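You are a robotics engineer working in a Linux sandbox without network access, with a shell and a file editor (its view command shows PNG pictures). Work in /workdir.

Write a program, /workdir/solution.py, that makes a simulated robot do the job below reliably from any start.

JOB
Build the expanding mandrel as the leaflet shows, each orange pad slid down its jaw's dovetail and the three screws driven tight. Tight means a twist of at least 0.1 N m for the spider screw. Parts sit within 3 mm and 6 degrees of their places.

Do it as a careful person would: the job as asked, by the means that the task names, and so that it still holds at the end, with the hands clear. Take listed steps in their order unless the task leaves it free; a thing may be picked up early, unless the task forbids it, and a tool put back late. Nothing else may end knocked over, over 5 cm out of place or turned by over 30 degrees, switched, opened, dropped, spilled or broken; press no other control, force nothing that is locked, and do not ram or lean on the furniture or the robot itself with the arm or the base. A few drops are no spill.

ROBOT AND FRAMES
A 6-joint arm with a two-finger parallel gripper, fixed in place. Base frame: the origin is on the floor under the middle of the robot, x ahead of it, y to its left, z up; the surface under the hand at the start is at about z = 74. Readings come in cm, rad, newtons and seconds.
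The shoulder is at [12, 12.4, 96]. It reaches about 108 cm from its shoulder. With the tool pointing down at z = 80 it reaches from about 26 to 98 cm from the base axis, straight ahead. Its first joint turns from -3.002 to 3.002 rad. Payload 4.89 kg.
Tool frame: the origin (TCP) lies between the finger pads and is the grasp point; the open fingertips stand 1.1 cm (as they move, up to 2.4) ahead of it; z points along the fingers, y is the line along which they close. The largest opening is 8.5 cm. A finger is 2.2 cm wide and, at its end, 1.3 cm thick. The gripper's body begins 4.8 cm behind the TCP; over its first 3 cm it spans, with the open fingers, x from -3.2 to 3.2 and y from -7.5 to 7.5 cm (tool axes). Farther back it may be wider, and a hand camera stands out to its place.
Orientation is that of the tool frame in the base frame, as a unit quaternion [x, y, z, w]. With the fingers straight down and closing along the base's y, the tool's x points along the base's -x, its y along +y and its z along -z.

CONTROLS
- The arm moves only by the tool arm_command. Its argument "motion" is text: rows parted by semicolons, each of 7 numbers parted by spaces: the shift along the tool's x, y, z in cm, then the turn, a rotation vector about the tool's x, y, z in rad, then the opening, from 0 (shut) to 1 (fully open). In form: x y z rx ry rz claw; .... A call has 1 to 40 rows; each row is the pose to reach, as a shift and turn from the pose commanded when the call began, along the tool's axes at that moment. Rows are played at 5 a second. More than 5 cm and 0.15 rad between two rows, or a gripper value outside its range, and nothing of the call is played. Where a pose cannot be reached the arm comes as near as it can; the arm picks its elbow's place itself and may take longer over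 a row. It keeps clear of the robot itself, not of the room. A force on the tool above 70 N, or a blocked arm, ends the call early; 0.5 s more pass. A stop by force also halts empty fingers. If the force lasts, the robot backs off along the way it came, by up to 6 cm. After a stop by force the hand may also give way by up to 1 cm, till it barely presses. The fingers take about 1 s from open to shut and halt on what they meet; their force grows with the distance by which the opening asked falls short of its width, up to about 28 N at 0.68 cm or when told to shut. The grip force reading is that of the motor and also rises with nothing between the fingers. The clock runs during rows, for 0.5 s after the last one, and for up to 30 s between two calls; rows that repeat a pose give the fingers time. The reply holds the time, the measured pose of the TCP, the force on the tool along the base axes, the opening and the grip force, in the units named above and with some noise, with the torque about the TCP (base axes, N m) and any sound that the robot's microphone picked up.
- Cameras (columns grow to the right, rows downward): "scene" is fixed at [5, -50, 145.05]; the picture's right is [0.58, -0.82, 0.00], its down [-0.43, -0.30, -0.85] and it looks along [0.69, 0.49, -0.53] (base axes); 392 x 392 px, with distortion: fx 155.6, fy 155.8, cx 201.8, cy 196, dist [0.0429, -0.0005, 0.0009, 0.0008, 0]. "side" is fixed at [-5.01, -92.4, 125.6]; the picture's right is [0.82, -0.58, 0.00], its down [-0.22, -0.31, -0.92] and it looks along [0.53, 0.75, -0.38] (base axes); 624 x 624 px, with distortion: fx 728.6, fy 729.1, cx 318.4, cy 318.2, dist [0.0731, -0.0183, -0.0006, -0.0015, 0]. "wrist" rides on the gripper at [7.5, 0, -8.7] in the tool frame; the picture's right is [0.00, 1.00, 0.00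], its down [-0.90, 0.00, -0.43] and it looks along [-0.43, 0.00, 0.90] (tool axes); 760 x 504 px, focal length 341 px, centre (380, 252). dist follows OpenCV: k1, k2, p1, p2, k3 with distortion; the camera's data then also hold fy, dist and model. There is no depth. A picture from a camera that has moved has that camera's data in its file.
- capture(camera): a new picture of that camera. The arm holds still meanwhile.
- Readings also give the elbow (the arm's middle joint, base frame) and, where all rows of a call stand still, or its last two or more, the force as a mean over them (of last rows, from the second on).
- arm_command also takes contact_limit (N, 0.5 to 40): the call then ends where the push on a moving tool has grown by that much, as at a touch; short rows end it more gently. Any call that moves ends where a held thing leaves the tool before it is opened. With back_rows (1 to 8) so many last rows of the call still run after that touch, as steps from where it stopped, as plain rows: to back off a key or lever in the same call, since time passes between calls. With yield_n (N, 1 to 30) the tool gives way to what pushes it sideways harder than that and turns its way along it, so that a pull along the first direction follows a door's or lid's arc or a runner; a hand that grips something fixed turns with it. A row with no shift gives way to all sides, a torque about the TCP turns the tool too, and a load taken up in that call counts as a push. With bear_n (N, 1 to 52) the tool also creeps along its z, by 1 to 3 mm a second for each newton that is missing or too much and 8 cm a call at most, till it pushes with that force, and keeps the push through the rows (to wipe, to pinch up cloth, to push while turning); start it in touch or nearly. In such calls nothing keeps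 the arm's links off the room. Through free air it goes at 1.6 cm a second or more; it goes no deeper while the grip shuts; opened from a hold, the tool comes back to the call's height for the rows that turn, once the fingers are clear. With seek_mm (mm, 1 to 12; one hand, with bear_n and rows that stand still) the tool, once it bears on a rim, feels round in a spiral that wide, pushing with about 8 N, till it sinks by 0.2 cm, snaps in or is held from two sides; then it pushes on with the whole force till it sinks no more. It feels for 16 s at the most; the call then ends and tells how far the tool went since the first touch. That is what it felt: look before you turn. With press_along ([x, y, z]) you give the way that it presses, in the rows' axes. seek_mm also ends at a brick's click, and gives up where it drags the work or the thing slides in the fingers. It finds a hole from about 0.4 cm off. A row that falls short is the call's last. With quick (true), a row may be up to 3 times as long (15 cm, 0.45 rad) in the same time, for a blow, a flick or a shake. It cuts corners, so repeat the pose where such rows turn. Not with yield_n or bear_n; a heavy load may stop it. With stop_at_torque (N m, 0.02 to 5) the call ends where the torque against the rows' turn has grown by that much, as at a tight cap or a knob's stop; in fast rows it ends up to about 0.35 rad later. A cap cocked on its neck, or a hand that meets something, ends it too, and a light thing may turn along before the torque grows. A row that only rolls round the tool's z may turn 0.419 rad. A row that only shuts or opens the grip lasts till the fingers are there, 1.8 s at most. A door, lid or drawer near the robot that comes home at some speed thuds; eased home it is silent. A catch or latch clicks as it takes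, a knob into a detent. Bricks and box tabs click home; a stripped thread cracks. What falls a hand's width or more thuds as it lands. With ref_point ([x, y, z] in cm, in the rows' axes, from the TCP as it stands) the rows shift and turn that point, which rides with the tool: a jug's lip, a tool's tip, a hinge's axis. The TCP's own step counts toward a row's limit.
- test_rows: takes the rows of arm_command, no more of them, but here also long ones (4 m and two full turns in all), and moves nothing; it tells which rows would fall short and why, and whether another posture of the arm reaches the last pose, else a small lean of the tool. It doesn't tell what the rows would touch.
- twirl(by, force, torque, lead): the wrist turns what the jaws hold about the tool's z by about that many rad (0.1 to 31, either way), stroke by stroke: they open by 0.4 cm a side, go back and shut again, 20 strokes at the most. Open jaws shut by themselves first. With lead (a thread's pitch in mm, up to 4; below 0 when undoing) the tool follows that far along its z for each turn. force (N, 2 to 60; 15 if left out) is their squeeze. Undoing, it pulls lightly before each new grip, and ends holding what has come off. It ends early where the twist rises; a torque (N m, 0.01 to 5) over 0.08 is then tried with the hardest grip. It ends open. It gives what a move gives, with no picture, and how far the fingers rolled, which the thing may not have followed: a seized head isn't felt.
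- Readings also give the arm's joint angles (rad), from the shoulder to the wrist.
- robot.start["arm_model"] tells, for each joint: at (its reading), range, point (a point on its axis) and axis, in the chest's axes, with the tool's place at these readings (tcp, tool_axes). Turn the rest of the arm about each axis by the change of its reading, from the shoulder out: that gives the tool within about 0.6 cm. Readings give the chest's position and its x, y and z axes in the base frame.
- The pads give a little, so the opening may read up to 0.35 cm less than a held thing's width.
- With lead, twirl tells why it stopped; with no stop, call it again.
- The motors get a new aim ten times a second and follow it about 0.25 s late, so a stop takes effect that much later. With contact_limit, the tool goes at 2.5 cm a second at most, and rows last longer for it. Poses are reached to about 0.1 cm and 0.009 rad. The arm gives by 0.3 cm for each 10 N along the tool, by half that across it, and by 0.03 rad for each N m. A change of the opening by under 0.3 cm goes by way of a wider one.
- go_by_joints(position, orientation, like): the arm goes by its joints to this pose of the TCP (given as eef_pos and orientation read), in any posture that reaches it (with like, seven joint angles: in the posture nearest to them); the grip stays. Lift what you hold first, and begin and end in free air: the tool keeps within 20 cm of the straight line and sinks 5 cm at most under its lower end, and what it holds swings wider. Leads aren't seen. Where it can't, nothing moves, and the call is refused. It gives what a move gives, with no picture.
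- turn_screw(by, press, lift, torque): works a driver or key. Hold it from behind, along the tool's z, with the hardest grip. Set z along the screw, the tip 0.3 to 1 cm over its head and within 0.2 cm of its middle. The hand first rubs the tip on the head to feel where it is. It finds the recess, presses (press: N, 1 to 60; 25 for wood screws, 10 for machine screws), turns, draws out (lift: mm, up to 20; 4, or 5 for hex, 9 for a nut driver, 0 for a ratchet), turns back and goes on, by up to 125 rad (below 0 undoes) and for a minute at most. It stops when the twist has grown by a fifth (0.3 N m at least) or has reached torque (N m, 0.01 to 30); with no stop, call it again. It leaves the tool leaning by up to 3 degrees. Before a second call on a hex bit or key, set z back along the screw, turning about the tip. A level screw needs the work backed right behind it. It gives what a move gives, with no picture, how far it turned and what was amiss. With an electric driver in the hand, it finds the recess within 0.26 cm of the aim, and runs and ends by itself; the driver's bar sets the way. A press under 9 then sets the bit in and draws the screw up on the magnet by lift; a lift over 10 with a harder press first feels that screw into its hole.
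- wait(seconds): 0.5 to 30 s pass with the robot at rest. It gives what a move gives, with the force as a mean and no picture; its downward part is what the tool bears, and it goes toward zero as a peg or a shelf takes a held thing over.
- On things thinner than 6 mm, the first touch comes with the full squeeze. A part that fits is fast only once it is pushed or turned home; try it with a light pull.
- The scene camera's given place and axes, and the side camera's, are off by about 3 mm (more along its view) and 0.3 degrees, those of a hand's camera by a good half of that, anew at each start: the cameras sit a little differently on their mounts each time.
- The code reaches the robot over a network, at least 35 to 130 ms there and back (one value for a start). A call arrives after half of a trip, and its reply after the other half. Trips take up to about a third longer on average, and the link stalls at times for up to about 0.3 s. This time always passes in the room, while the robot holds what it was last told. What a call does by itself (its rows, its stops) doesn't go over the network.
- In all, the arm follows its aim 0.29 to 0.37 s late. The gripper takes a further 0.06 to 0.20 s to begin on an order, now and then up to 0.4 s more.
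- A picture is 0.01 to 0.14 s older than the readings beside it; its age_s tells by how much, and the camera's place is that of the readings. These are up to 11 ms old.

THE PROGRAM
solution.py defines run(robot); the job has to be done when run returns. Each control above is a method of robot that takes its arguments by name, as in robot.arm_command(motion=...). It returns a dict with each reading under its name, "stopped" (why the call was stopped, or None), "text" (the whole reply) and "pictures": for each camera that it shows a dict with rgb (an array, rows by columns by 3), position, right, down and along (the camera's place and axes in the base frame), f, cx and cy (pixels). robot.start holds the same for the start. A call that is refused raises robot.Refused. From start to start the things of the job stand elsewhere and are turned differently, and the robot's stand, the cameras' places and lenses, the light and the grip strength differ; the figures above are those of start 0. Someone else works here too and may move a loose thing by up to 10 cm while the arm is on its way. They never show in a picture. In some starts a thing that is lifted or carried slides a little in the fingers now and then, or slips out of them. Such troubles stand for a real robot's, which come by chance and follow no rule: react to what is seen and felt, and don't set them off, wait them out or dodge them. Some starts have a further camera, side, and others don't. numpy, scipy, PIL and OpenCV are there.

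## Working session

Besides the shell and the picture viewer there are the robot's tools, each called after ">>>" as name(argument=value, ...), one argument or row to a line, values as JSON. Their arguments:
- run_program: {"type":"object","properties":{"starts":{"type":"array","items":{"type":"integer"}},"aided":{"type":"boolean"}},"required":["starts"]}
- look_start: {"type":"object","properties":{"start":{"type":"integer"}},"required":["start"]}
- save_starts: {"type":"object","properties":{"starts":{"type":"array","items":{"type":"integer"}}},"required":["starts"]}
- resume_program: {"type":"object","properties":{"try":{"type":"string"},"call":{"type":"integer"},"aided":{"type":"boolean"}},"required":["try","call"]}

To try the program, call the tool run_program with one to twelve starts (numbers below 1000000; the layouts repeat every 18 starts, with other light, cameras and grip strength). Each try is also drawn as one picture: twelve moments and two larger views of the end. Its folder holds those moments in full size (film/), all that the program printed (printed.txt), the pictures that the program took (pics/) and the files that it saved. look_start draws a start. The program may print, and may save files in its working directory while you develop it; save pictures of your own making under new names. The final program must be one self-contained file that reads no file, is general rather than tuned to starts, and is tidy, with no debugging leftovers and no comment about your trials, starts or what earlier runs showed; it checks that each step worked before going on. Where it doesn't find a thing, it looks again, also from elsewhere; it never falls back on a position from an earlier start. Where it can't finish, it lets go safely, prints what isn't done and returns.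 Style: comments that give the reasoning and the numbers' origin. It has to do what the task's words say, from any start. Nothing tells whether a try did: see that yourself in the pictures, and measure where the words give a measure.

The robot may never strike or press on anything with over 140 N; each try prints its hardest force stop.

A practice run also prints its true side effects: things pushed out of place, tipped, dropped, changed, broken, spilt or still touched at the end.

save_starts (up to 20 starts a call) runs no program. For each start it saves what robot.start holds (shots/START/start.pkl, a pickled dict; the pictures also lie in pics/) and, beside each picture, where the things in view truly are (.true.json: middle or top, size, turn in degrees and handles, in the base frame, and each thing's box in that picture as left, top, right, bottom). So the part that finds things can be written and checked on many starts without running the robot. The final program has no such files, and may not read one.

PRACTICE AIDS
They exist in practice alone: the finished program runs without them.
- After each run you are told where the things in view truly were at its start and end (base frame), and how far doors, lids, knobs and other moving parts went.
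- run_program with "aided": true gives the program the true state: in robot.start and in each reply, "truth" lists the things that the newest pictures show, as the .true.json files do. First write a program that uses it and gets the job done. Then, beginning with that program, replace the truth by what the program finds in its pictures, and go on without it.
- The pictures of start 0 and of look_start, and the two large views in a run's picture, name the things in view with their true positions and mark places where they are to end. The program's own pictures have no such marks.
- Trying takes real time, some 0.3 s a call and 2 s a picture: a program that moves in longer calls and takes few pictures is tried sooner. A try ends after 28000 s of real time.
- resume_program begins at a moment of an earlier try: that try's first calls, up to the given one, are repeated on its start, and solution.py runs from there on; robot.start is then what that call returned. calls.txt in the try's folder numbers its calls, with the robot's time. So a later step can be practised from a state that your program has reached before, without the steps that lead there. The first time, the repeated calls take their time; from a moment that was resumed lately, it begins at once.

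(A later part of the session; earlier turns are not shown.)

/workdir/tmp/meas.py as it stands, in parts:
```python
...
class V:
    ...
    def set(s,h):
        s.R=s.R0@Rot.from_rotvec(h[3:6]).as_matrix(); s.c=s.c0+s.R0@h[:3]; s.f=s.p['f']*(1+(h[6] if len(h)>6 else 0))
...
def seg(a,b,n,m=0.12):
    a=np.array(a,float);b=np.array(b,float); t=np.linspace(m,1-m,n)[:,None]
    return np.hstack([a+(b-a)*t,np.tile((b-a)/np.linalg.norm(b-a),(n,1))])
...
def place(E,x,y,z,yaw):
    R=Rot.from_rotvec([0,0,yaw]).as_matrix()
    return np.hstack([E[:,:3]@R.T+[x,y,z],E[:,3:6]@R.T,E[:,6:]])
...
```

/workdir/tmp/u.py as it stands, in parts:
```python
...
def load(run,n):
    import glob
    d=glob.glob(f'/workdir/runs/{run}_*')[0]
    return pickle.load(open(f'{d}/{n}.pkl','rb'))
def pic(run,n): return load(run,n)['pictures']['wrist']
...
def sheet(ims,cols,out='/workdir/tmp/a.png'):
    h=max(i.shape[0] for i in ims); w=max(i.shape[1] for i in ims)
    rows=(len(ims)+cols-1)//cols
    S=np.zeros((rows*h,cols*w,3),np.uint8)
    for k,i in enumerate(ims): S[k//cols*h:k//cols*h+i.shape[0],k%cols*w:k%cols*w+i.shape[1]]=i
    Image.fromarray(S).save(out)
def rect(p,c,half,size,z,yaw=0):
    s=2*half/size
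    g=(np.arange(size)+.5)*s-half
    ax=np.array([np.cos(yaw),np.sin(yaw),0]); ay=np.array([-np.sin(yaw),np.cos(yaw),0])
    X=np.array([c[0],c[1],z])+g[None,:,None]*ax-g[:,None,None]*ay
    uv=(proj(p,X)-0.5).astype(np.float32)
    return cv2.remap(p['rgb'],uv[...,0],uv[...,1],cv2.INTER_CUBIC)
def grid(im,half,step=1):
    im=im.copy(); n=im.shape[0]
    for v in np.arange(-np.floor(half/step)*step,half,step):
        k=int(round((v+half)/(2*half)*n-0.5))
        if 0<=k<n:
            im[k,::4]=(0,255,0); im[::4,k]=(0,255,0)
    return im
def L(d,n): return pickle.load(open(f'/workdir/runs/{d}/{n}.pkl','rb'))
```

```bash
cd /workdir
cat > lib3.py <<'EOF'
import numpy as np, cv2, pickle
from scipy.spatial.transform import Rotation as Rot
np.set_printoptions(suppress=True,precision=3,linewidth=200)
def rz(a): return Rot.from_rotvec([0,0,a]).as_matrix()
def wrap(a): return (a+np.pi)%(2*np.pi)-np.pi
def orient(yaw,pitch=0.0):
    return rz(yaw)@np.diag([1.,-1,-1])@Rot.from_rotvec([0,-pitch,0]).as_matrix()
def heading(R): return np.arctan2(R[0,1],-R[1,1])
def j1(p): return np.arctan2(p[1],p[0]-6)-np.arcsin(min(1,13.33/np.hypot(p[0]-6,p[1])))
def j6(p,R): return wrap(j1(p)+np.pi-heading(R))
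def tipd(g): return float(np.interp(g,[0,1.1,2.4,3.4,4.2,6,7.3,8.5],[2.38,2.43,2.40,2.31,2.22,1.87,1.53,1.10]))
class Arm:
    def __init__(s,robot):
        s.r=robot; s.read(robot.start); s.g=8.5; s.sync()
    def sync(s): s.cp,s.cR=s.p.copy(),s.R.copy()
    def read(s,r):
        s.last=r; s.p=np.array(r['eef_pos'],float); s.R=Rot.from_quat(r['orientation']).as_matrix(); s.q=r['joint angles']; return r
    def play(s,poses,**kw):
        rows=['%.4f %.4f %.4f %.6f %.6f %.6f %.4f'%(*(s.cR.T@(p-s.cp)),*Rot.from_matrix(s.cR.T@R).as_rotvec(),g/8.5) for p,R,g in poses]
        p0=s.cp; r=s.read(s.r.arm_command(motion='; '.join(rows),**kw)); s.cp,s.cR,s.g=poses[-1]
        if r['stopped'] and "row's line" in r['stopped']:
            u=(s.cp-p0)/np.linalg.norm(s.cp-p0); s.cp=p0+u*(u@(s.p-p0))
        elif r['stopped'] or 'out of reach' in r['text']: print('STOP',r['stopped'],[l for l in r['text'].split('\n') if 'reach' in l]); s.sync()
        return r
    def move(s,p=None,R=None,g=None,step=4.5,hold=1,**kw):
        p=s.cp if p is None else np.array(p,float); R=s.cR if R is None else R; g=s.g if g is None else g
        for _ in range(4):
            a0,a1=heading(s.cR),heading(R); turn=wrap(a1-a0)
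            want=(j1(p)-s.q[0])-(j6(p,R)-s.q[6]); turn+=2*np.pi*np.round((want-turn)/(2*np.pi))
            T0=rz(-a0)@s.cR; rv=Rot.from_matrix(T0.T@rz(-a1)@R).as_rotvec()
            n=int(max(1,np.ceil(np.linalg.norm(p-s.cp)/step),np.ceil((abs(turn)+np.linalg.norm(rv))/0.14)))
            poses=[(s.cp+(p-s.cp)*k/n,rz(a0+turn*k/n)@T0@Rot.from_rotvec(rv*k/n).as_matrix(),g) for k in range(1,n+1)]
            if n>38 or abs(turn)>2.9:
                r=s.play(poses[:min(38,n//2)],**kw)
                if r['stopped']: return r
                continue
            return s.play(poses+poses[-1:]*hold,**kw)
    def home(s,p,R,tol=.05):
        p=np.array(p,float); up=np.array([0,0,1.]); s.move(p+1.2*up,R); E=[]
        for k,dz in enumerate([.7,.4,.2,0,.15,0,.15,0]):
            if k>1:
                s.cp=s.cp+.7*(s.p-s.cp); s.cR=Rot.from_rotvec(.5*Rot.from_matrix(s.R@s.cR.T).as_rotvec()).as_matrix()@s.cR
            s.move(p+dz*up,R,step=.15,contact_limit=3); e=np.linalg.norm((s.p-p)[:2]); E.append(round(float(e),2))
            if s.last['stopped'] or dz==0 and e<tol: break
        return E
    def grip(s,g): return s.play([(s.cp,s.cR,g)]*3)
    def lower(s,z,lim=3,step=.1): return s.move([*s.cp[:2],z],step=step,contact_limit=lim)
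    def up(s,z): return s.move([*s.cp[:2],max(z,s.cp[2])])
    def snap(s,name,cam='wrist'):
        r=s.r.capture(camera=cam)
        r['last']={k:v for k,v in s.last.items() if k not in('pictures','truth')}
        pickle.dump(r,open(f'{name}.pkl','wb'))
        return r
def show(a,tag):
    r=a.last; print(tag,np.round(a.p,2),'F',np.round(r.get('mean force',r['contact_force']),1),'gap',r['finger_gap'],str(r['stopped'])[:18] if r['stopped'] else '')
def best_yaw(p,yaw,n=2):
    return min([yaw+2*np.pi*k/n for k in range(n)],key=lambda y:abs(j6(p,orient(y))))
B=np.array([48.79,-15.451])
def pol(r,h): return B+r*np.array([np.cos(h),np.sin(h)])
def near(r,name,c):
    T=[t for t in r['truth'] if name in t['name']]
    return min(T,key=lambda t:np.linalg.norm(np.array(t['centre'][:2])-c)) if T else None
def rep(t):
    d=np.array(t['centre'][:2])-B; return '%s r%.2f a%.1f yaw%d tilt%d'%(t['centre'],np.hypot(*d),np.degrees(np.arctan2(d[1],d[0])),t['yaw'],t['tilt'])
def pick(a,name,c,tip,w,yaw=None,off=0,pitch=0,turn=0):
    c=np.array(c[:2],float)
    for _ in range(3):
        a.up(94); y=np.pi if yaw is None else yaw
        a.move([*c,94],orient(y,pitch),w+1.2); a.move([*c,86]); t=near(a.snap('look'),name,c)
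        if t is None: break
        c2=np.array(t['centre'][:2])
        if np.linalg.norm(c2-c)<.3: break
        print('moved',t); c=c2
    ty=np.radians(t['yaw']) if t else 0; c=c+off*np.array([np.cos(ty),np.sin(ty)])
    R=orient(y,pitch); p=np.array([*c,tip])-R[:,2]*tipd(w)
    a.move(p+[0,0,3],R,contact_limit=4); a.home(p,R,.1); a.grip(0); z=a.p[2]; gap=a.last['finger_gap']; held=a.R.T@(np.array([*(c-off*np.array([np.cos(ty),np.sin(ty)])),74])-a.p)
    a.up(94); return z,ty,gap,held
def insert(a,xy,R,z_in,z_seat,tag):
    a.move([*xy,94],R); E=a.home([*xy,z_in+.25],R); a.lower(z_seat-.4); o=['%.2f'%(a.p[2]-z_seat)]
    for d in [(0,0),(0,.1),(0,-.1),(.12,0),(-.12,0),(0,.2),(0,-.2),(.24,0),(-.24,0)]:
        if a.p[2]<z_seat+.25: break
        e=a.R.T@np.array([*(a.p[:2]-xy),0]); o.append('(e %.2f %.2f)'%tuple(e[:2]))
        z=a.p[2]; a.up(z+.3); a.cp=a.cp+.5*(a.p-a.cp); a.move([*(xy+R[:2,:2]@d),z+.25]); a.lower(z_seat-.4); o.append('%.2f'%(a.p[2]-z_seat))
    print(tag,E,*o)
EOF
cat > body.py <<'EOF'
def run(robot):
    a=Arm(robot); T=robot.start['truth']
    get=lambda n:[t for t in T if n in t['name']]
    z,_,gap,_=pick(a,'spring',get('spring')[0]['centre'],74.8,2.45); R=orient(np.pi)
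    R=orient(np.pi*7/6); a.move([*B,94],R); a.home([*B,z+11],R); a.lower(80.1,3,.3); show(a,'spring'); a.grip(3.2); a.up(94)
    J=sorted(get('jaw'),key=lambda t:t['centre'][1]); P=sorted(get('pad'),key=lambda t:t['centre'][1])
    y=np.radians(122+90); z,_,gap,_=pick(a,'jaw',J[2]['centre'],76.9,4.2,y,off=.1,pitch=.2); print('pinch',gap,near(a.snap('pinch'),'jaw',a.p[:2]))
    a.move([42,-38,94]); a.move([42,-38,z+1]); a.lower(z-.3); show(a,'stage'); a.grip(5.4); a.up(94); J[2]=near(a.snap('staged'),'jaw',np.array([42,-38])); print(J[2])
    S=[]
    for k,j in enumerate([J[3],J[4],J[5],J[0],J[1],J[2]]):
        c=np.array(j['centre'][:2]); y=np.radians(j['yaw']); h=np.radians(30+60*k)
        gy=y if abs(j6(c,orient(y)))<2.9 and abs(j6(pol(6.55,h),orient(h)))<2.9 else y+np.pi
        z,y,gap,held=pick(a,'jaw',c,76.95,2.4,gy); R=orient(h+gy-y); p=pol(6.55,h)-R[:2,0]*held[0]
        insert(a,p,R,z+3.27,z+2.59,f'jaw{k} {gap}'); a.grip(2.85); a.up(90); t=near(a.snap(f'jaw_out{k}'),'jaw',p); print('  ',rep(t)); S.append(t)
    for k,j in enumerate(P):
        c=np.array(j['centre'][:2]); y=np.radians(j['yaw']); h=np.radians(30+60*k)
        gy=y if abs(j6(c,orient(y)))<2.9 and abs(j6(pol(9,h),orient(h)))<2.9 else y+np.pi
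        z,y,gap,held=pick(a,'pad',c,75.6,4.2,gy); h=np.radians(S[k]['yaw']); R=orient(h+gy-y); p=np.array(S[k]['centre'][:2])+2.45*np.array([np.cos(h),np.sin(h)])-R[:2,0]*held[0]
        insert(a,p,R,z+6.8,z+3.2,f'pad{k} {gap}'); a.grip(5); a.up(90); r=a.snap(f'pad_out{k}'); print('  ',rep(near(r,'pad',p)),'|',rep(near(r,'jaw',p)))
    z,_,gap,held=pick(a,'cone',get('cone')[0]['centre'],76.5,3.6,np.pi); a.snap('cone_in'); R=orient(np.pi)
    insert(a,B-R[:2,0]*held[0],R,z+10.7,z+4.4,f'cone {gap}'); a.grip(4.2); a.up(94); print(rep(near(a.snap('cone_out'),'cone',B)))
    a.move([54,24,98],orient(np.pi)); a.snap('spider')
EOF
cat lib3.py body.py > solution.py
```

```text
(no output)
```

>>> run_program(
  starts=[54],
  aided=true,
)

```text
start 54: the program ran to its end; ended at 808 s after 504 calls; force stops 0; side effects: none; picture: runs/014_start54/film.png
truly, at the start (base frame, cm): mandrel jaw middle [62.1, -6.8, 76.1], turned 103.0 degrees; orange rubber pad middle [40.0, 8.4, 75.7], turned 31.0 degrees; mandrel jaw middle [40.7, -27.0, 76.1], turned 172.0 degrees; orange rubber pad middle [55.1, -2.5, 75.7], turned 75.0 degrees; mandrel jaw middle [50.9, -51.8, 76.1], turned -58.0 degrees; orange rubber pad middle [39.7, 26.4, 75.7], turned 118.0 degrees; mandrel jaw middle [38.5, -6.4, 76.1], turned 158.0 degrees; orange rubber pad middle [50.5, 3.5, 75.7], turned -75.0 degrees; mandrel jaw middle [58.8, -41.4, 76.1], turned 122.0 degrees; orange rubber pad middle [46.7, 9.6, 75.7], turned -1.0 degrees; mandrel jaw middle [49.0, -42.9, 76.1], turned 83.0 degrees; orange rubber pad middle [56.7, 10.5, 75.7], turned -132.0 degrees; green return spring middle [46.7, -1.3, 74.9], turned 112.0 degrees; white spreader cone middle [68.8, 1.8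, 76.0], turned 140.0 degrees; blue retaining spider middle [53.9, 24.3, 74.9], turned 46.0 degrees; spider screw middle [41.1, 1.1, 74.9], turned -79.0 degrees
truly, at the end (base frame, cm): mandrel jaw middle [48.8, -8.9, 78.7], turned 90.0 degrees; orange rubber pad middle [41.2, -11.0, 79.1], turned 150.0 degrees; mandrel jaw middle [54.5, -12.2, 78.7], turned 30.0 degrees; orange rubber pad middle [56.6, -11.0, 79.1], turned 30.0 degrees; mandrel jaw middle [57.5, -52.5, 76.1], turned -67.0 degrees; orange rubber pad middle [56.6, -19.8, 79.1], turned -30.0 degrees; mandrel jaw middle [43.3, -12.2, 78.7], turned 150.0 degrees; orange rubber pad middle [48.8, -6.4, 79.1], turned 90.0 degrees; mandrel jaw middle [54.4, -18.6, 78.7], turned -30.0 degrees; orange rubber pad middle [40.8, -10.7, 82.5], turned 150.0 degrees; mandrel jaw middle [48.8, -21.8, 78.7], turned -90.0 degrees; orange rubber pad middle [48.8, -24.3, 79.1], turned -90.0 degrees; green return spring middle [49.0, -15.3, 77.5], turned 127.0 degrees; white spreader cone middle [48.9, -15.3, 80.4], turned 135.0 degrees; blue retaining spider middle [53.9, 24.3, 74.9], turned 46.0 degrees; spider screw middle [41.1, 1.1, 74.9], turned -79.0 degrees
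) 0.70 (e -0.07 -0.10) 0.67 (e 0.26 -0.02) 0.37
   [43.3, -12.2, 78.7] r6.38 a149.4 yaw150 tilt0
jaw3 0.0 [0.06, 0.05, 0.06, 0.09, 0.06, 0.06, 0.06, 0.04] 0.19
   [43.3, -12.2, 78.7] r6.38 a149.4 yaw150 tilt0
jaw4 2.38 [0.08, 0.13, 0.06, 0.03] 0.53 (e -0.03 0.02) 0.43 (e -0.09 -0.06) 0.55 (e -0.04 0.08) 0.47 (e -0.09 -0.06) 0.65 (e 0.03 -0.01) 0.05
   [48.8, -21.8, 78.7] r6.35 a-89.9 yaw-90 tilt0
STOP None ['out of reach, approached as far as the arm can: row 2 (row 2: joint 6 at its end (1 is at the shoulder); short by 0.3 cm and 0.017 rad)']
STOP None ['out of reach, approached as far as the arm can: row 2 (row 2: joint 6 at its end (1 is at the shoulder); short by 0.3 cm and 0.017 rad)']
STOP None ['out of reach, approached as far as the arm can: row 2 (row 2: joint 6 at its end (1 is at the shoulder); short by 0.3 cm and 0.017 rad)']
jaw5 2.38 [0.11, 0.11, 0.1, 0.03] 0.44 (e 0.01 0.02) 0.52 (e -0.00 0.05) 0.45 (e -0.01 0.14) 0.60 (e -0.05 -0.10) 0.08
   [54.4, -18.5, 78.7] r6.39 a-28.5 yaw-30 tilt0
pad0 4.21 [0.1, 0.03, 0.09, 0.04] 0.21
   [56.6, -11.0, 79.1] r8.99 a29.7 yaw30 tilt0 | [54.5, -12.2, 78.7] r6.57 a29.7 yaw30 tilt0
pad1 4.2 [0.03, 0.01, 0.0, 0.01] 3.61 (e -0.02 -0.01) 3.63 (e -0.00 -0.00) 3.63 (e -0.04 0.09) 3.61 (e -0.00 -0.10) 0.22
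   [48.8, -6.4, 79.1] r9.05 a89.9 yaw90 tilt0 | [48.8, -8.9, 78.7] r6.55 a89.9 yaw90 tilt0
pad2 4.19 [0.03, 0.13, 0.04, 0.02] 0.20
   [41.2, -11.0, 79.1] r8.80 a149.6 yaw150 tilt0 | [43.3, -12.2, 78.7] r6.38 a149.4 yaw150 tilt0
pad3 4.2 [0.12, 0.15, 0.07, 0.09, 0.05, 0.06, 0.07, 0.08] 3.63 (e -0.03 -0.03) 3.62 (e -0.03 -0.03) 3.63 (e -0.04 0.11) 3.62 (e 0.03 -0.07) 3.63 (e 0.00 -0.06) 3.62 (e -0.22 -0.00) 3.64 (e -0.06 0.20) 3.64 (e -0.03 -0.21) 3.62 (e 0.23 0.03) 3.62
   [41.2, -11.0, 79.1] r8.80 a149.6 yaw150 tilt2 | [43.3, -12.2, 78.7] r6.38 a149.4 yaw150 tilt0
pad4 4.2 [0.06, 0.06, 0.04, 0.05] 0.20
   [48.8, -24.3, 79.1] r8.85 a-89.9 yaw-90 tilt0 | [48.8, -21.8, 78.7] r6.35 a-89.9 yaw-90 tilt0
pad5 4.21 [0.15, 0.16, 0.08, 0.05] 3.60 (e -0.02 0.05) 3.61 (e -0.02 0.06) 3.58 (e 0.07 0.07) 3.60 (e 0.07 -0.10) 3.60 (e 0.10 -0.01) 0.18
   [56.6, -19.8, 79.1] r8.94 a-29.1 yaw-30 tilt0 | [54.4, -18.6, 78.7] r6.43 a-29.3 yaw-30 tilt0
cone 3.52 [0.05, 0.1, 0.08, 0.06, 0.05, 0.08, 0.01, 0.04] 5.19 (e 0.04 0.06) 4.36 (e 0.01 0.03) 3.52 (e -0.03 0.12) 3.61 (e -0.05 0.01) 3.84 (e -0.00 0.03) 3.73 (e -0.03 0.02) 3.63 (e -0.01 0.08) 3.85 (e -0.01 -0.01) 4.17 (e 0.07 0.04) 4.20
[48.9, -15.3, 80.4] r0.19 a53.9 yaw135 tilt0
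```

```bash
cd /workdir && cat runs/014_start54/printed.txt | head -c 1800
```

```text
spring [ 48.8  -15.38  83.55] F [ 0.8 -0.1 -0.4] gap 2.4 stopped in row 18:
pinch 4.08 {'name': 'mandrel jaw', 'centre': [58.7, -41.2, 91.0], 'size': [5.2, 2.4, 4.2], 'yaw': 122.0, 'tilt': 0, 'foot_top_z': [88.9, 93.1]}
stage [ 41.94 -38.05  79.15] F [ 0.7  0.  -0.4] gap 4.08 stopped in row 13:
{'name': 'mandrel jaw', 'centre': [42.3, -37.9, 76.1], 'size': [5.2, 2.4, 4.2], 'yaw': 122.0, 'tilt': 0, 'foot_top_z': [74.0, 78.2]}
jaw0 2.41 [0.08, 0.07, 0.02, 0.04] 0.03
   [54.5, -12.2, 78.7] r6.57 a29.7 yaw30 tilt0
jaw1 2.4 [0.07, 0.09, 0.12, 0.1, 0.04, 0.08, 0.04, 0.03] 0.44 (e -0.02 0.03) 0.01
   [48.8, -8.9, 78.7] r6.55 a89.9 yaw90 tilt0
jaw2 2.39 [0.01, 0.01, 0.03, 0.0] 0.62 (e 0.00 0.01) 0.53 (e -0.07 0.02) 0.52 (e -0.07 0.15) 0.52 (e -0.08 -0.02) 0.69 (e 0.14 -0.01) 0.51 (e -0.10 -0.02) 0.45 (e -0.12 0.14) 0.70 (e -0.07 -0.10) 0.67 (e 0.26 -0.02) 0.37
   [43.3, -12.2, 78.7] r6.38 a149.4 yaw150 tilt0
jaw3 0.0 [0.06, 0.05, 0.06, 0.09, 0.06, 0.06, 0.06, 0.04] 0.19
   [43.3, -12.2, 78.7] r6.38 a149.4 yaw150 tilt0
jaw4 2.38 [0.08, 0.13, 0.06, 0.03] 0.53 (e -0.03 0.02) 0.43 (e -0.09 -0.06) 0.55 (e -0.04 0.08) 0.47 (e -0.09 -0.06) 0.65 (e 0.03 -0.01) 0.05
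   [48.8, -21.8, 78.7] r6.35 a-89.9 yaw-90 tilt0
STOP None ['out of reach, approached as far as the arm can: row 2 (row 2: joint 6 at its end (1 is at the shoulder); short by 0.3 cm and 0.017 rad)']
STOP None ['out of reach, approached as far as the arm can: row 2 (row 2: joint 6 at its end (1 is at the shoulder); short by 0.3 cm and 0.017 rad)']
STOP None ['out of reach, approached as far as the arm can: row 2 (row 2: joint 6 at its end (1 is at the shoulder); short by 0.3 cm and 0.017 rad)']
jaw5 2.38 [0.11, 0.11, 0.1, 0.03] 0.44 (e 0.01 0.02) 0.52 (e -0.00 0.05) 0.45 (e -0.01 0.14) 0.60 (e -0.05 -0.10) 0.08
   [54.4, -18.
```

```bash
cd /workdir/tmp && python -c "
from u import *
B=np.array([48.79,-15.451]); ims=[]
for k in (0,1,2,4,5):
    h=np.radians(30+60*k); c=B+6.5*np.array([np.cos(h),np.sin(h)]); p=pic('014','jaw_out%d'%k)
    ims.append(grid(rect(p,c,4,480,77.27,h),4,1))
ims.append(cv2.resize(pic('014','cone_out')['rgb'][0:330,215:545],(480,480),interpolation=cv2.INTER_CUBIC))
sheet(ims,3)
"
```

```text
(no output)
```

View /workdir/tmp/a.png

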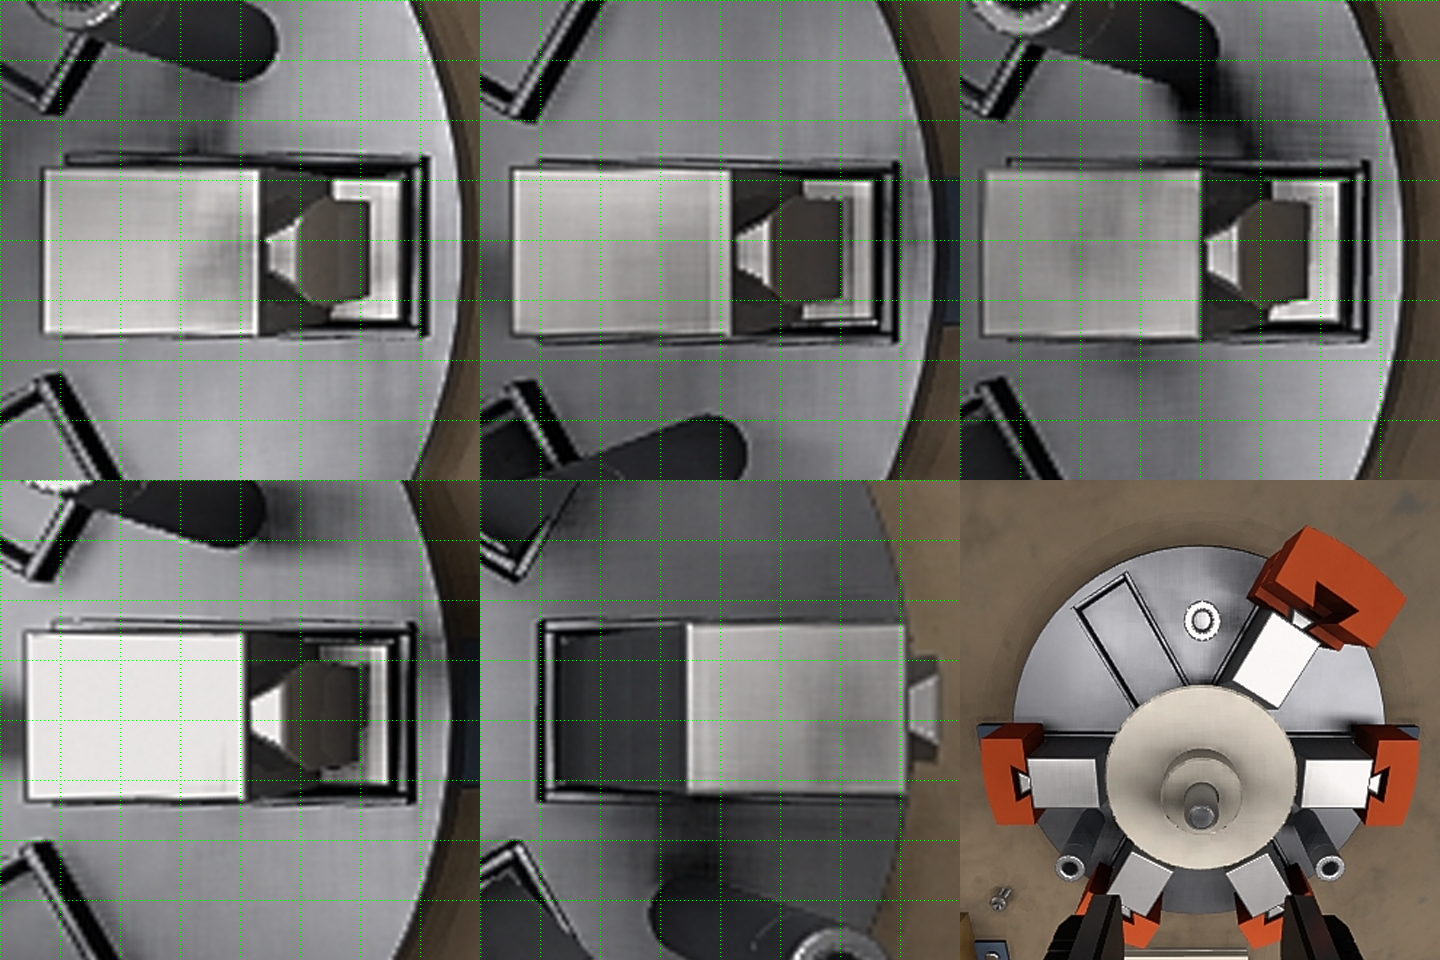

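```bash
cd /workdir
cd tmp && python -c "
from u import *
P=pickle.load(open('P4.pkl','rb')); print({k:round(float(v),3) for k,v in P.items() if k[0] in 'sh'})
from meas import *
v=V(pic('009','out')); v.set(np.array([P[k] for k in ['hx','hy','hz','ha','hb','hc']]))
for uv in [(424,59),(250,106)]:
    d=v.R@np.array([(uv[0]+.5-380)/v.f,(uv[1]+.5-252)/v.f,1]); print(v.c+d*(75.8-v.c[2])/d[2])
h=np.array([P[k] for k in ['hx','hy','hz','ha','hb','hc']])
ims=[]
for n in ['driver0','driver1','driver2','drivero0','drivero1']: ims.append(pic('004',n)['rgb'])
ims.append(pic('012','screw8_1')['rgb'])
sheet(ims,2)
"
```

```text
{'hx': -0.048, 'hy': 0.157, 'hz': 0.33, 'ha': 0.003, 'hb': -0.001, 'hc': 0.001, 'hf': 0.0, 'sx': 52.561, 'sy': 25.443, 'syaw': 1.33, 'sh': 1.856, 'sR': 1.696, 'sr': 0.762, 'sl': 6.977, 'se': 0.643, 'seR': 0.952, 'ser': 0.432, 'sw': 0.767, 'sa': 0.598}
[ 45.58280843 -31.41235825  75.8       ]
[ 58.48169976 -28.34751555  75.8       ]
```

View /workdir/tmp/a.png

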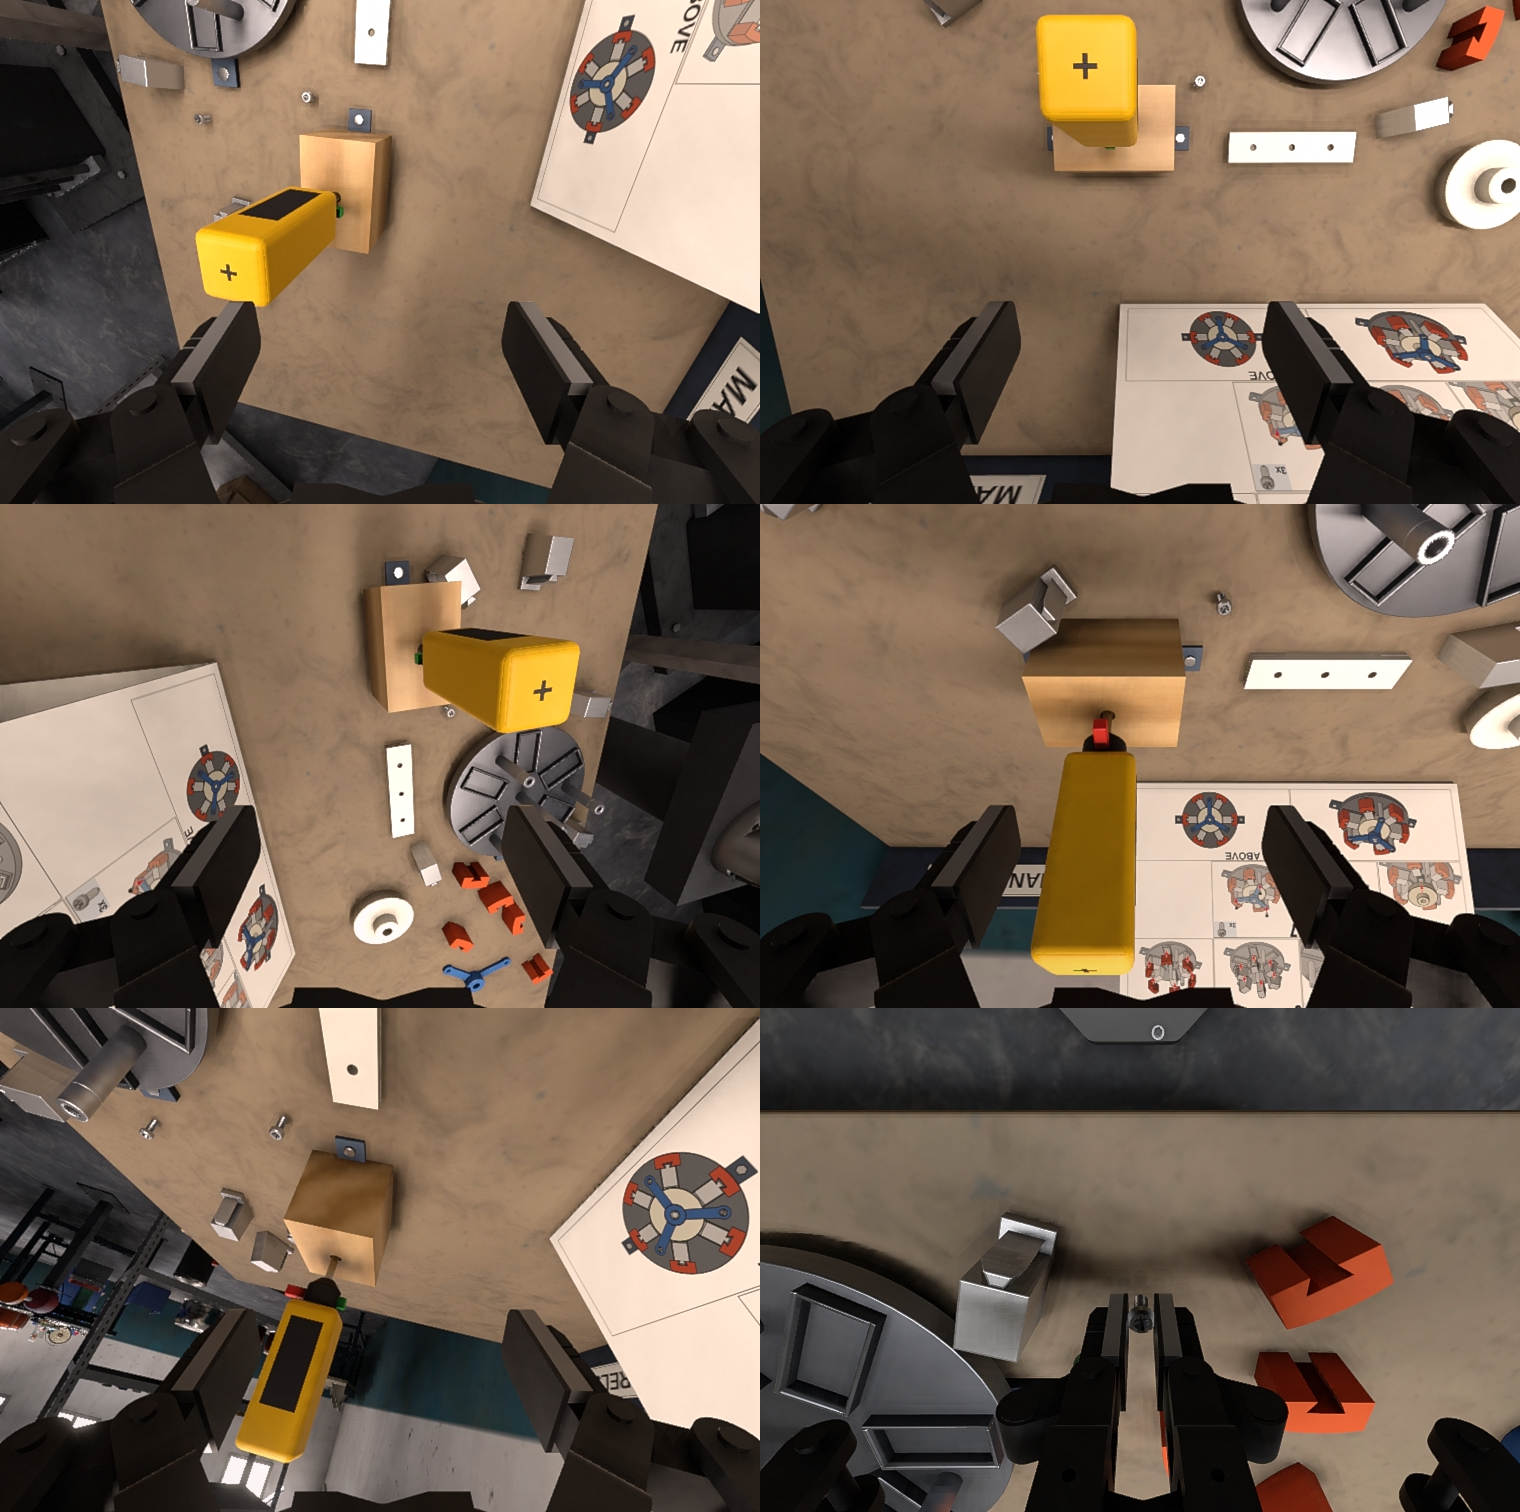

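```bash
cd /workdir/tmp && cat > m8.py <<'EOF'
from meas import *
P=pickle.load(open('P4.pkl','rb')); h=np.array([P[k] for k in ['hx','hy','hz','ha','hb','hc']])
vs={n:V(pic('004',n)) for n in ['driver0','driver1','driver2','drivero0','drivero1']}
off={'driver0':(0,0),'driver1':(760,0),'driver2':(0,504),'drivero0':(760,504),'drivero1':(0,1008)}
for v in vs.values(): v.set(h)
def tri(name,**o):
    A=np.zeros((3,3)); b=np.zeros(3); L=[]
    for n,uv in o.items():
        v=vs[n]; d=v.R@np.array([(uv[0]-off[n][0]+.5-380)/v.f,(uv[1]-off[n][1]+.5-252)/v.f,1]); d/=np.linalg.norm(d); M=np.eye(3)-np.outer(d,d); A+=M; b+=M@v.c; L.append((M,v.c))
    X=np.linalg.solve(A,b); print(name,X.round(2),[round(float(np.linalg.norm(M@(X-c))),2) for M,c in L])
tri('cross',driver0=(228,272),driver1=(1085,65),driver2=(542,690),drivero0=(1085,970))
tri('blk +y+x',driver0=(376,138),driver1=(1175,171),driver2=(388,710),drivero0=(1178,746),drivero1=(376,1284))
tri('blk +y-x',driver0=(300,134),driver1=(1175,85),drivero0=(1186,676),drivero1=(285,1215))
tri('blk -y+x',driver0=(369,253),driver1=(1055,171),driver2=(380,587),drivero0=(1045,746))
tri('blk -y-x',driver2=(460,582),drivero0=(1023,675))
tri('lug bolt',driver0=(359,119),driver1=(1180,137),drivero0=(1191,659),drivero1=(349,1151))
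tri('strip hole -y',driver0=(371,32),driver1=(1253,147),driver2=(399,765),drivero0=(1278,674),drivero1=(352,1069))
tri('strip hole +y',driver1=(1330,147),driver2=(402,818),drivero0=(1372,674))
tri('strip c',driver1=(1229,162),driver2=(386,746),drivero0=(1244,688),drivero1=(379,1108))
tri('strip c2',driver1=(1354,131),drivero0=(1411,657),driver2=(413,834))
tri('red',drivero0=(1101,724),drivero1=(287,1290))
tri('green',driver0=(342,211),driver2=(416,658),drivero1=(346,1303))
tri('hole',drivero0=(1108,716),drivero1=(334,1258))
def drv(P,cam):
    E=[]; w,l,z=P['dw'],P['dl'],P['dz']
    C=[(l,-w),(l,w),(-l,w),(-l,-w)]
    for i in range(4): E.append(seg([*C[i],z],[*C[(i+1)%4],z],8,.25))
    E=place(np.vstack(E),P['dx'],P['dy'],0,P['dyaw']); return E,np.ones(len(E),bool)
v=vs['driver1']; ims=[]
for n in ['driver0','driver1','driver2']:
    p=dict(vs[n].p,position=vs[n].c,right=vs[n].R[:,0],down=vs[n].R[:,1],along=vs[n].R[:,2]); ims.append(grid(rect(p,[64.8,-36.3],3,400,96.3),3,.5))
sheet(ims,3)
EOF
python m8.py
```

```text
cross [ 63.61 -36.45  96.61] [0.02, 0.02, 0.02, 0.0]
blk +y+x [ 67.53 -31.41  82.7 ] [0.8, 0.21, 0.61, 1.52, 1.78]
blk +y-x [ 60.34 -31.15  80.8 ] [0.06, 0.08, 0.09, 0.11]
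blk -y+x [ 67.29 -41.68  80.93] [0.06, 0.03, 0.06, 0.03]
blk -y-x [ 60.29 -41.59  80.88] [0.0, 0.0]
lug bolt [ 63.74 -29.93  74.52] [0.09, 0.07, 0.12, 0.09]
strip hole -y [ 64.79 -22.43  75.05] [0.01, 0.04, 0.07, 0.06, 0.02]
strip hole +y [ 64.78 -14.48  74.99] [0.08, 0.19, 0.11]
strip c [ 66.29 -24.96  74.98] [0.16, 0.24, 0.1, 0.07]
strip c2 [ 63.28 -11.87  74.85] [0.16, 0.06, 0.2]
red [ 60.68 -36.35  84.89] [0.03, 0.03]
green [ 65.79 -36.47  84.78] [0.08, 0.08, 0.06]
hole [ 63.71 -36.37  81.13] [0.02, 0.02]
```

View /workdir/tmp/a.png

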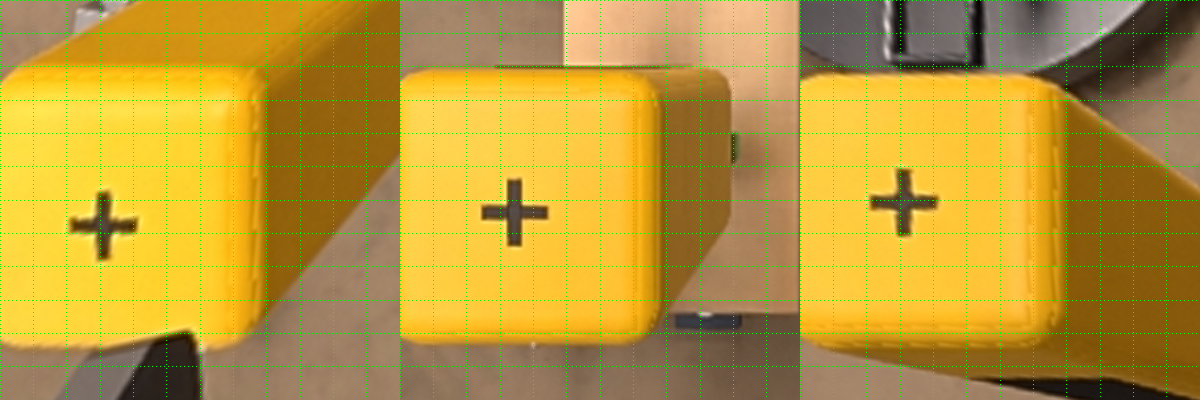

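```bash
cd /workdir
cat > body.py <<'EOF'
def txt(r): return [l for l in r['text'].split('\n') if not any(l.startswith(k) for k in ('orient','joint','elbow','chest','t:','gripper_f'))]
def run(robot):
    a=Arm(robot)
    y=1.33+2*np.pi/3; z,_,gap,held=pick(a,'xx',[52.56,25.44],74.75,3.4,y); R=orient(np.pi); a.snap('spider_in')
    p=B-R[:2,0]*held[0]; a.move([*p,96],R); print(a.home([*p,z+11],R)); a.lower(z+8.2,8); show(a,'spider %.2f'%(a.p[2]-z-8.47)); a.grip(4.2); a.up(94)
    a.move([*(B+[6,0]),92]); print(rep(near(a.snap('spider_out'),'spider',B)))
    for k,c in enumerate([(41.1,1.1),(58.65,-28.25),(45.58,-31.41)]):
        z,_,gap,held=pick(a,'xx',c,75.25,1.1,np.pi); a.snap(f'screw_in{k}'); h=np.pi+k*2*np.pi/3; p=pol(7,h)-R[:2,0]*held[0]
        a.move([*p,94],R); print(a.home([*p,z+9.3],R)); a.lower(z+7.5,3); show(a,'screw tip at %.2f'%(a.p[2]-z+74)); a.snap(f'screw_set{k}')
        if k==1:
            r=a.read(robot.twirl(by=6.3,lead=1)); a.sync(); print(txt(r)); a.g=r['finger_gap']
        elif k==2:
            for _ in range(4):
                r=a.read(robot.twirl(by=31,lead=1,torque=.2)); a.sync(); print(txt(r)); a.g=r['finger_gap']
                if r['stopped']: break
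        else: a.grip(2)
        a.up(94); r=a.snap(f'screw_out{k}'); print([t for t in r['truth'] if 'screw' in t['name'] or 'spider' in t['name']])
EOF
cat lib3.py body.py > solution.py
```

```text
(no output)
```

>>> run_program(
  starts=[54],
  aided=true,
)

```text
start 54: the program ran to its end; ended at 339 s after 111 calls; force stops 0; side effects: none; picture: runs/015_start54/film.png
truly, at the start (base frame, cm): mandrel jaw middle [62.1, -6.8, 76.1], turned 103.0 degrees; orange rubber pad middle [40.0, 8.4, 75.7], turned 31.0 degrees; mandrel jaw middle [40.7, -27.0, 76.1], turned 172.0 degrees; orange rubber pad middle [55.1, -2.5, 75.7], turned 75.0 degrees; mandrel jaw middle [50.9, -51.8, 76.1], turned -58.0 degrees; orange rubber pad middle [39.7, 26.4, 75.7], turned 118.0 degrees; mandrel jaw middle [38.5, -6.4, 76.1], turned 158.0 degrees; orange rubber pad middle [50.5, 3.5, 75.7], turned -75.0 degrees; mandrel jaw middle [58.8, -41.4, 76.1], turned 122.0 degrees; orange rubber pad middle [46.7, 9.6, 75.7], turned -1.0 degrees; mandrel jaw middle [49.0, -42.9, 76.1], turned 83.0 degrees; orange rubber pad middle [56.7, 10.5, 75.7], turned -132.0 degrees; green return spring middle [46.7, -1.3, 74.9], turned 112.0 degrees; white spreader cone middle [68.8, 1.8, 76.0], turned 140.0 degrees; blue retaining spider middle [53.9, 24.3, 74.9], turned 46.0 degrees; spider screw middle [41.1, 1.1, 74.9], turned -79.0 degrees
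truly, at the end (base frame, cm): mandrel jaw middle [62.1, -6.8, 76.1], turned 103.0 degrees; orange rubber pad middle [40.0, 8.4, 75.7], turned 31.0 degrees; mandrel jaw middle [40.7, -27.0, 76.1], turned 172.0 degrees; orange rubber pad middle [55.1, -2.5, 75.7], turned 75.0 degrees; mandrel jaw middle [50.9, -51.8, 76.1], turned -58.0 degrees; orange rubber pad middle [39.7, 26.4, 75.7], turned 118.0 degrees; mandrel jaw middle [38.5, -6.4, 76.1], turned 158.0 degrees; orange rubber pad middle [50.5, 3.5, 75.7], turned -75.0 degrees; mandrel jaw middle [58.8, -41.4, 76.1], turned 122.0 degrees; orange rubber pad middle [46.7, 9.6, 75.7], turned -1.0 degrees; mandrel jaw middle [49.0, -42.9, 76.1], turned 83.0 degrees; orange rubber pad middle [56.7, 10.5, 75.7], turned -132.0 degrees; green return spring middle [46.7, -1.3, 74.9], turned 112.0 degrees; white spreader cone middle [68.8, 1.8, 76.0], turned 140.0 degrees; blue retaining spider middle [49.8, -16.9, 83.4], turned 30.0 degrees; spider screw middle [41.9, -15.4, 83.2], turned -78.0 degrees
[0.1, 0.1, 0.02, 0.05, 0.07, 0.02]
spider 0.03 [ 48.88 -15.41  85.56] F [-0.3 -1.2  3.1] gap 3.6 
[49.8, -16.9, 83.4] r1.77 a-55.1 yaw30 tilt0
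[0.1, 0.11, 0.07, 0.07, 0.04, 0.05, 0.06, 0.09]
screw tip at 82.29 [ 41.85 -15.39  85.94] F [1.6 3.4 1.2] gap 1.08 stopped in row 12:
[{'name': 'blue retaining spider', 'centre': [49.8, -16.9, 83.4], 'size': [14.0, 12.4, 1.8], 'yaw': 30.0, 'tilt': 0, 'foot_top_z': [82.5, 84.3]}, {'name': 'spider screw', 'centre': [41.9, -15.4, 83.2], 'size': [1.1, 1.1, 1.8], 'yaw': -78.0, 'tilt': 0, 'foot_top_z': [82.3, 84.1]}]
[0.05, 0.04, 0.04, 0.06, 0.06, 0.04]
screw tip at 82.34 [ 52.29 -21.41  86.08] F [-0.1  0.9 -0.3] gap 1.03 stopped in row 11:
['eef_pos: [52.35, -21.42, 86.02]', 'contact_force: [0.2, -0.1, 0.9]', 'mean force: [-0.05, -0.09, 0.13]', 'ft_torque: [-0.01, -0.02, 0.0]', 'finger_gap: 1.7', 'fingers rolled: 6.301', 'strokes: 3']
[{'name': 'blue retaining spider', 'centre': [49.8, -16.9, 83.4], 'size': [14.0, 12.4, 1.8], 'yaw': 30.0, 'tilt': 0, 'foot_top_z': [82.5, 84.3]}, {'name': 'spider screw', 'centre': [41.9, -15.4, 83.2], 'size': [1.1, 1.1, 1.8], 'yaw': -78.0, 'tilt': 0, 'foot_top_z': [82.3, 84.1]}]
[0.1, 0.09, 0.08, 0.07, 0.07, 0.11, 0.01, 0.01]
screw tip at 82.28 [52.3  -9.3  85.93] F [0.2 0.6 0. ] gap 1.11 stopped in row 12:
['eef_pos: [52.39, -9.32, 85.75]', 'contact_force: [0.5, 0.2, 0.2]', 'mean force: [0.04, -0.13, -0.05]', 'ft_torque: [-0.01, 0.02, 0.0]', 'finger_gap: 1.77', 'fingers rolled: 18.85', 'strokes: 7']
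['eef_pos: [52.44, -9.33, 85.6]', 'contact_force: [0.8, 0.5, -1.0]', 'mean force: [0.16, -0.28, -0.06]', 'ft_torque: [0.01, 0.02, 0.0]', 'finger_gap: 1.77', 'fingers rolled: 15.708', 'strokes: 6']
['eef_pos: [52.41, -9.32, 85.55]', 'contact_force: [0.6, -0.2, -0.3]', 'mean force: [-0.04, -0.13, 0.13]', 'ft_torque: [0.0, -0.01, -0.02]', 'finger_gap: 1.71', 'fingers rolled: 4.067', 'strokes: 4', 'stopped: it turns too hard, or the strokes slip, at about 0.11 N m']
[{'name': 'blue retaining spider', 'centre': [49.8, -16.9, 83.4], 'size': [14.0, 12.4, 1.8], 'yaw': 30.0, 'tilt': 0, 'foot_top_z': [82.5, 84.3]}, {'name': 'spider screw', 'centre': [41.9, -15.4, 83.2], 'size': [1.1, 1.1, 1.8], 'yaw': -78.0, 'tilt': 0, 'foot_top_z': [82.3, 84.1]}]
```

```bash
cd /workdir && cat runs/015_start54/printed.txt | head -c 2500; tail -3 runs/015_start54/calls.txt | cut -c1-200
```

```text
[0.1, 0.1, 0.02, 0.05, 0.07, 0.02]
spider 0.03 [ 48.88 -15.41  85.56] F [-0.3 -1.2  3.1] gap 3.6 
[49.8, -16.9, 83.4] r1.77 a-55.1 yaw30 tilt0
[0.1, 0.11, 0.07, 0.07, 0.04, 0.05, 0.06, 0.09]
screw tip at 82.29 [ 41.85 -15.39  85.94] F [1.6 3.4 1.2] gap 1.08 stopped in row 12:
[{'name': 'blue retaining spider', 'centre': [49.8, -16.9, 83.4], 'size': [14.0, 12.4, 1.8], 'yaw': 30.0, 'tilt': 0, 'foot_top_z': [82.5, 84.3]}, {'name': 'spider screw', 'centre': [41.9, -15.4, 83.2], 'size': [1.1, 1.1, 1.8], 'yaw': -78.0, 'tilt': 0, 'foot_top_z': [82.3, 84.1]}]
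[0.05, 0.04, 0.04, 0.06, 0.06, 0.04]
screw tip at 82.34 [ 52.29 -21.41  86.08] F [-0.1  0.9 -0.3] gap 1.03 stopped in row 11:
['eef_pos: [52.35, -21.42, 86.02]', 'contact_force: [0.2, -0.1, 0.9]', 'mean force: [-0.05, -0.09, 0.13]', 'ft_torque: [-0.01, -0.02, 0.0]', 'finger_gap: 1.7', 'fingers rolled: 6.301', 'strokes: 3']
[{'name': 'blue retaining spider', 'centre': [49.8, -16.9, 83.4], 'size': [14.0, 12.4, 1.8], 'yaw': 30.0, 'tilt': 0, 'foot_top_z': [82.5, 84.3]}, {'name': 'spider screw', 'centre': [41.9, -15.4, 83.2], 'size': [1.1, 1.1, 1.8], 'yaw': -78.0, 'tilt': 0, 'foot_top_z': [82.3, 84.1]}]
[0.1, 0.09, 0.08, 0.07, 0.07, 0.11, 0.01, 0.01]
screw tip at 82.28 [52.3  -9.3  85.93] F [0.2 0.6 0. ] gap 1.11 stopped in row 12:
['eef_pos: [52.39, -9.32, 85.75]', 'contact_force: [0.5, 0.2, 0.2]', 'mean force: [0.04, -0.13, -0.05]', 'ft_torque: [-0.01, 0.02, 0.0]', 'finger_gap: 1.77', 'fingers rolled: 18.85', 'strokes: 7']
['eef_pos: [52.44, -9.33, 85.6]', 'contact_force: [0.8, 0.5, -1.0]', 'mean force: [0.16, -0.28, -0.06]', 'ft_torque: [0.01, 0.02, 0.0]', 'finger_gap: 1.77', 'fingers rolled: 15.708', 'strokes: 6']
['eef_pos: [52.41, -9.32, 85.55]', 'contact_force: [0.6, -0.2, -0.3]', 'mean force: [-0.04, -0.13, 0.13]', 'ft_torque: [0.0, -0.01, -0.02]', 'finger_gap: 1.71', 'fingers rolled: 4.067', 'strokes: 4', 'stopped: it turns too hard, or the strokes slip, at about 0.11 N m']
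[{'name': 'blue retaining spider', 'centre': [49.8, -16.9, 83.4], 'size': [14.0, 12.4, 1.8], 'yaw': 30.0, 'tilt': 0, 'foot_top_z': [82.5, 84.3]}, {'name': 'spider screw', 'centre': [41.9, -15.4, 83.2], 'size': [1.1, 1.1, 1.8], 'yaw': -78.0, 'tilt': 0, 'foot_top_z': [82.3, 84.1]}]
109 337.5 s twirl
110 338.8 s arm_command
111 339.0 s capture
```

```bash
cd /workdir
cat > body.py <<'EOF'
def txt(r): return [l for l in r['text'].split('\n') if not any(l.startswith(k) for k in ('orient','joint','elbow','chest','gripper_f','contact_f'))]
def run(robot):
    a=Arm(robot); D=np.array([63.79,-36.45]); R=orient(0.0)
    a.up(104); a.move([*D,104],R,6.5); a.snap('before'); a.move([*D,97],R,contact_limit=4); a.home([*D,93.8],R,.1); a.grip(0); show(a,'grip'); a.snap('gripped')
    a.move([*D,103],step=.5,contact_limit=15); show(a,'lifted'); a.snap('held')
    a.move([*(D+[0,3]),103]); a.lower(95,3,.25); show(a,'on block'); L=a.p[2]-80.9; print('L',L); a.up(106)
    for k in range(3):
        p=pol(7,np.pi+k*2*np.pi/3); top=[84.1,84.0,83.5][k]
        a.move([*p,106],R); print(a.home([*p,top+L+.5],R)); a.snap(f'aim{k}'); a.snap(f'aims{k}','side')
        r=a.read(robot.turn_screw(by=60,press=10,lift=4,torque=.4)); a.sync(); print(txt(r),[k for k in r])
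        a.up(106); r=a.snap(f'driven{k}'); print([t for t in r['truth'] if 'screw' in t['name']])
    a.move([*D,103],R); print(a.home([*D,80.9+L+.3],R)); a.lower(93.6,6,.25); show(a,'back'); a.grip(6.5); a.up(104); a.snap('after')
    a.move([*(B+[6,0]),92],orient(np.pi)); a.snap('end')
EOF
cat lib3.py body.py > solution.py
```

```text
(no output)
```

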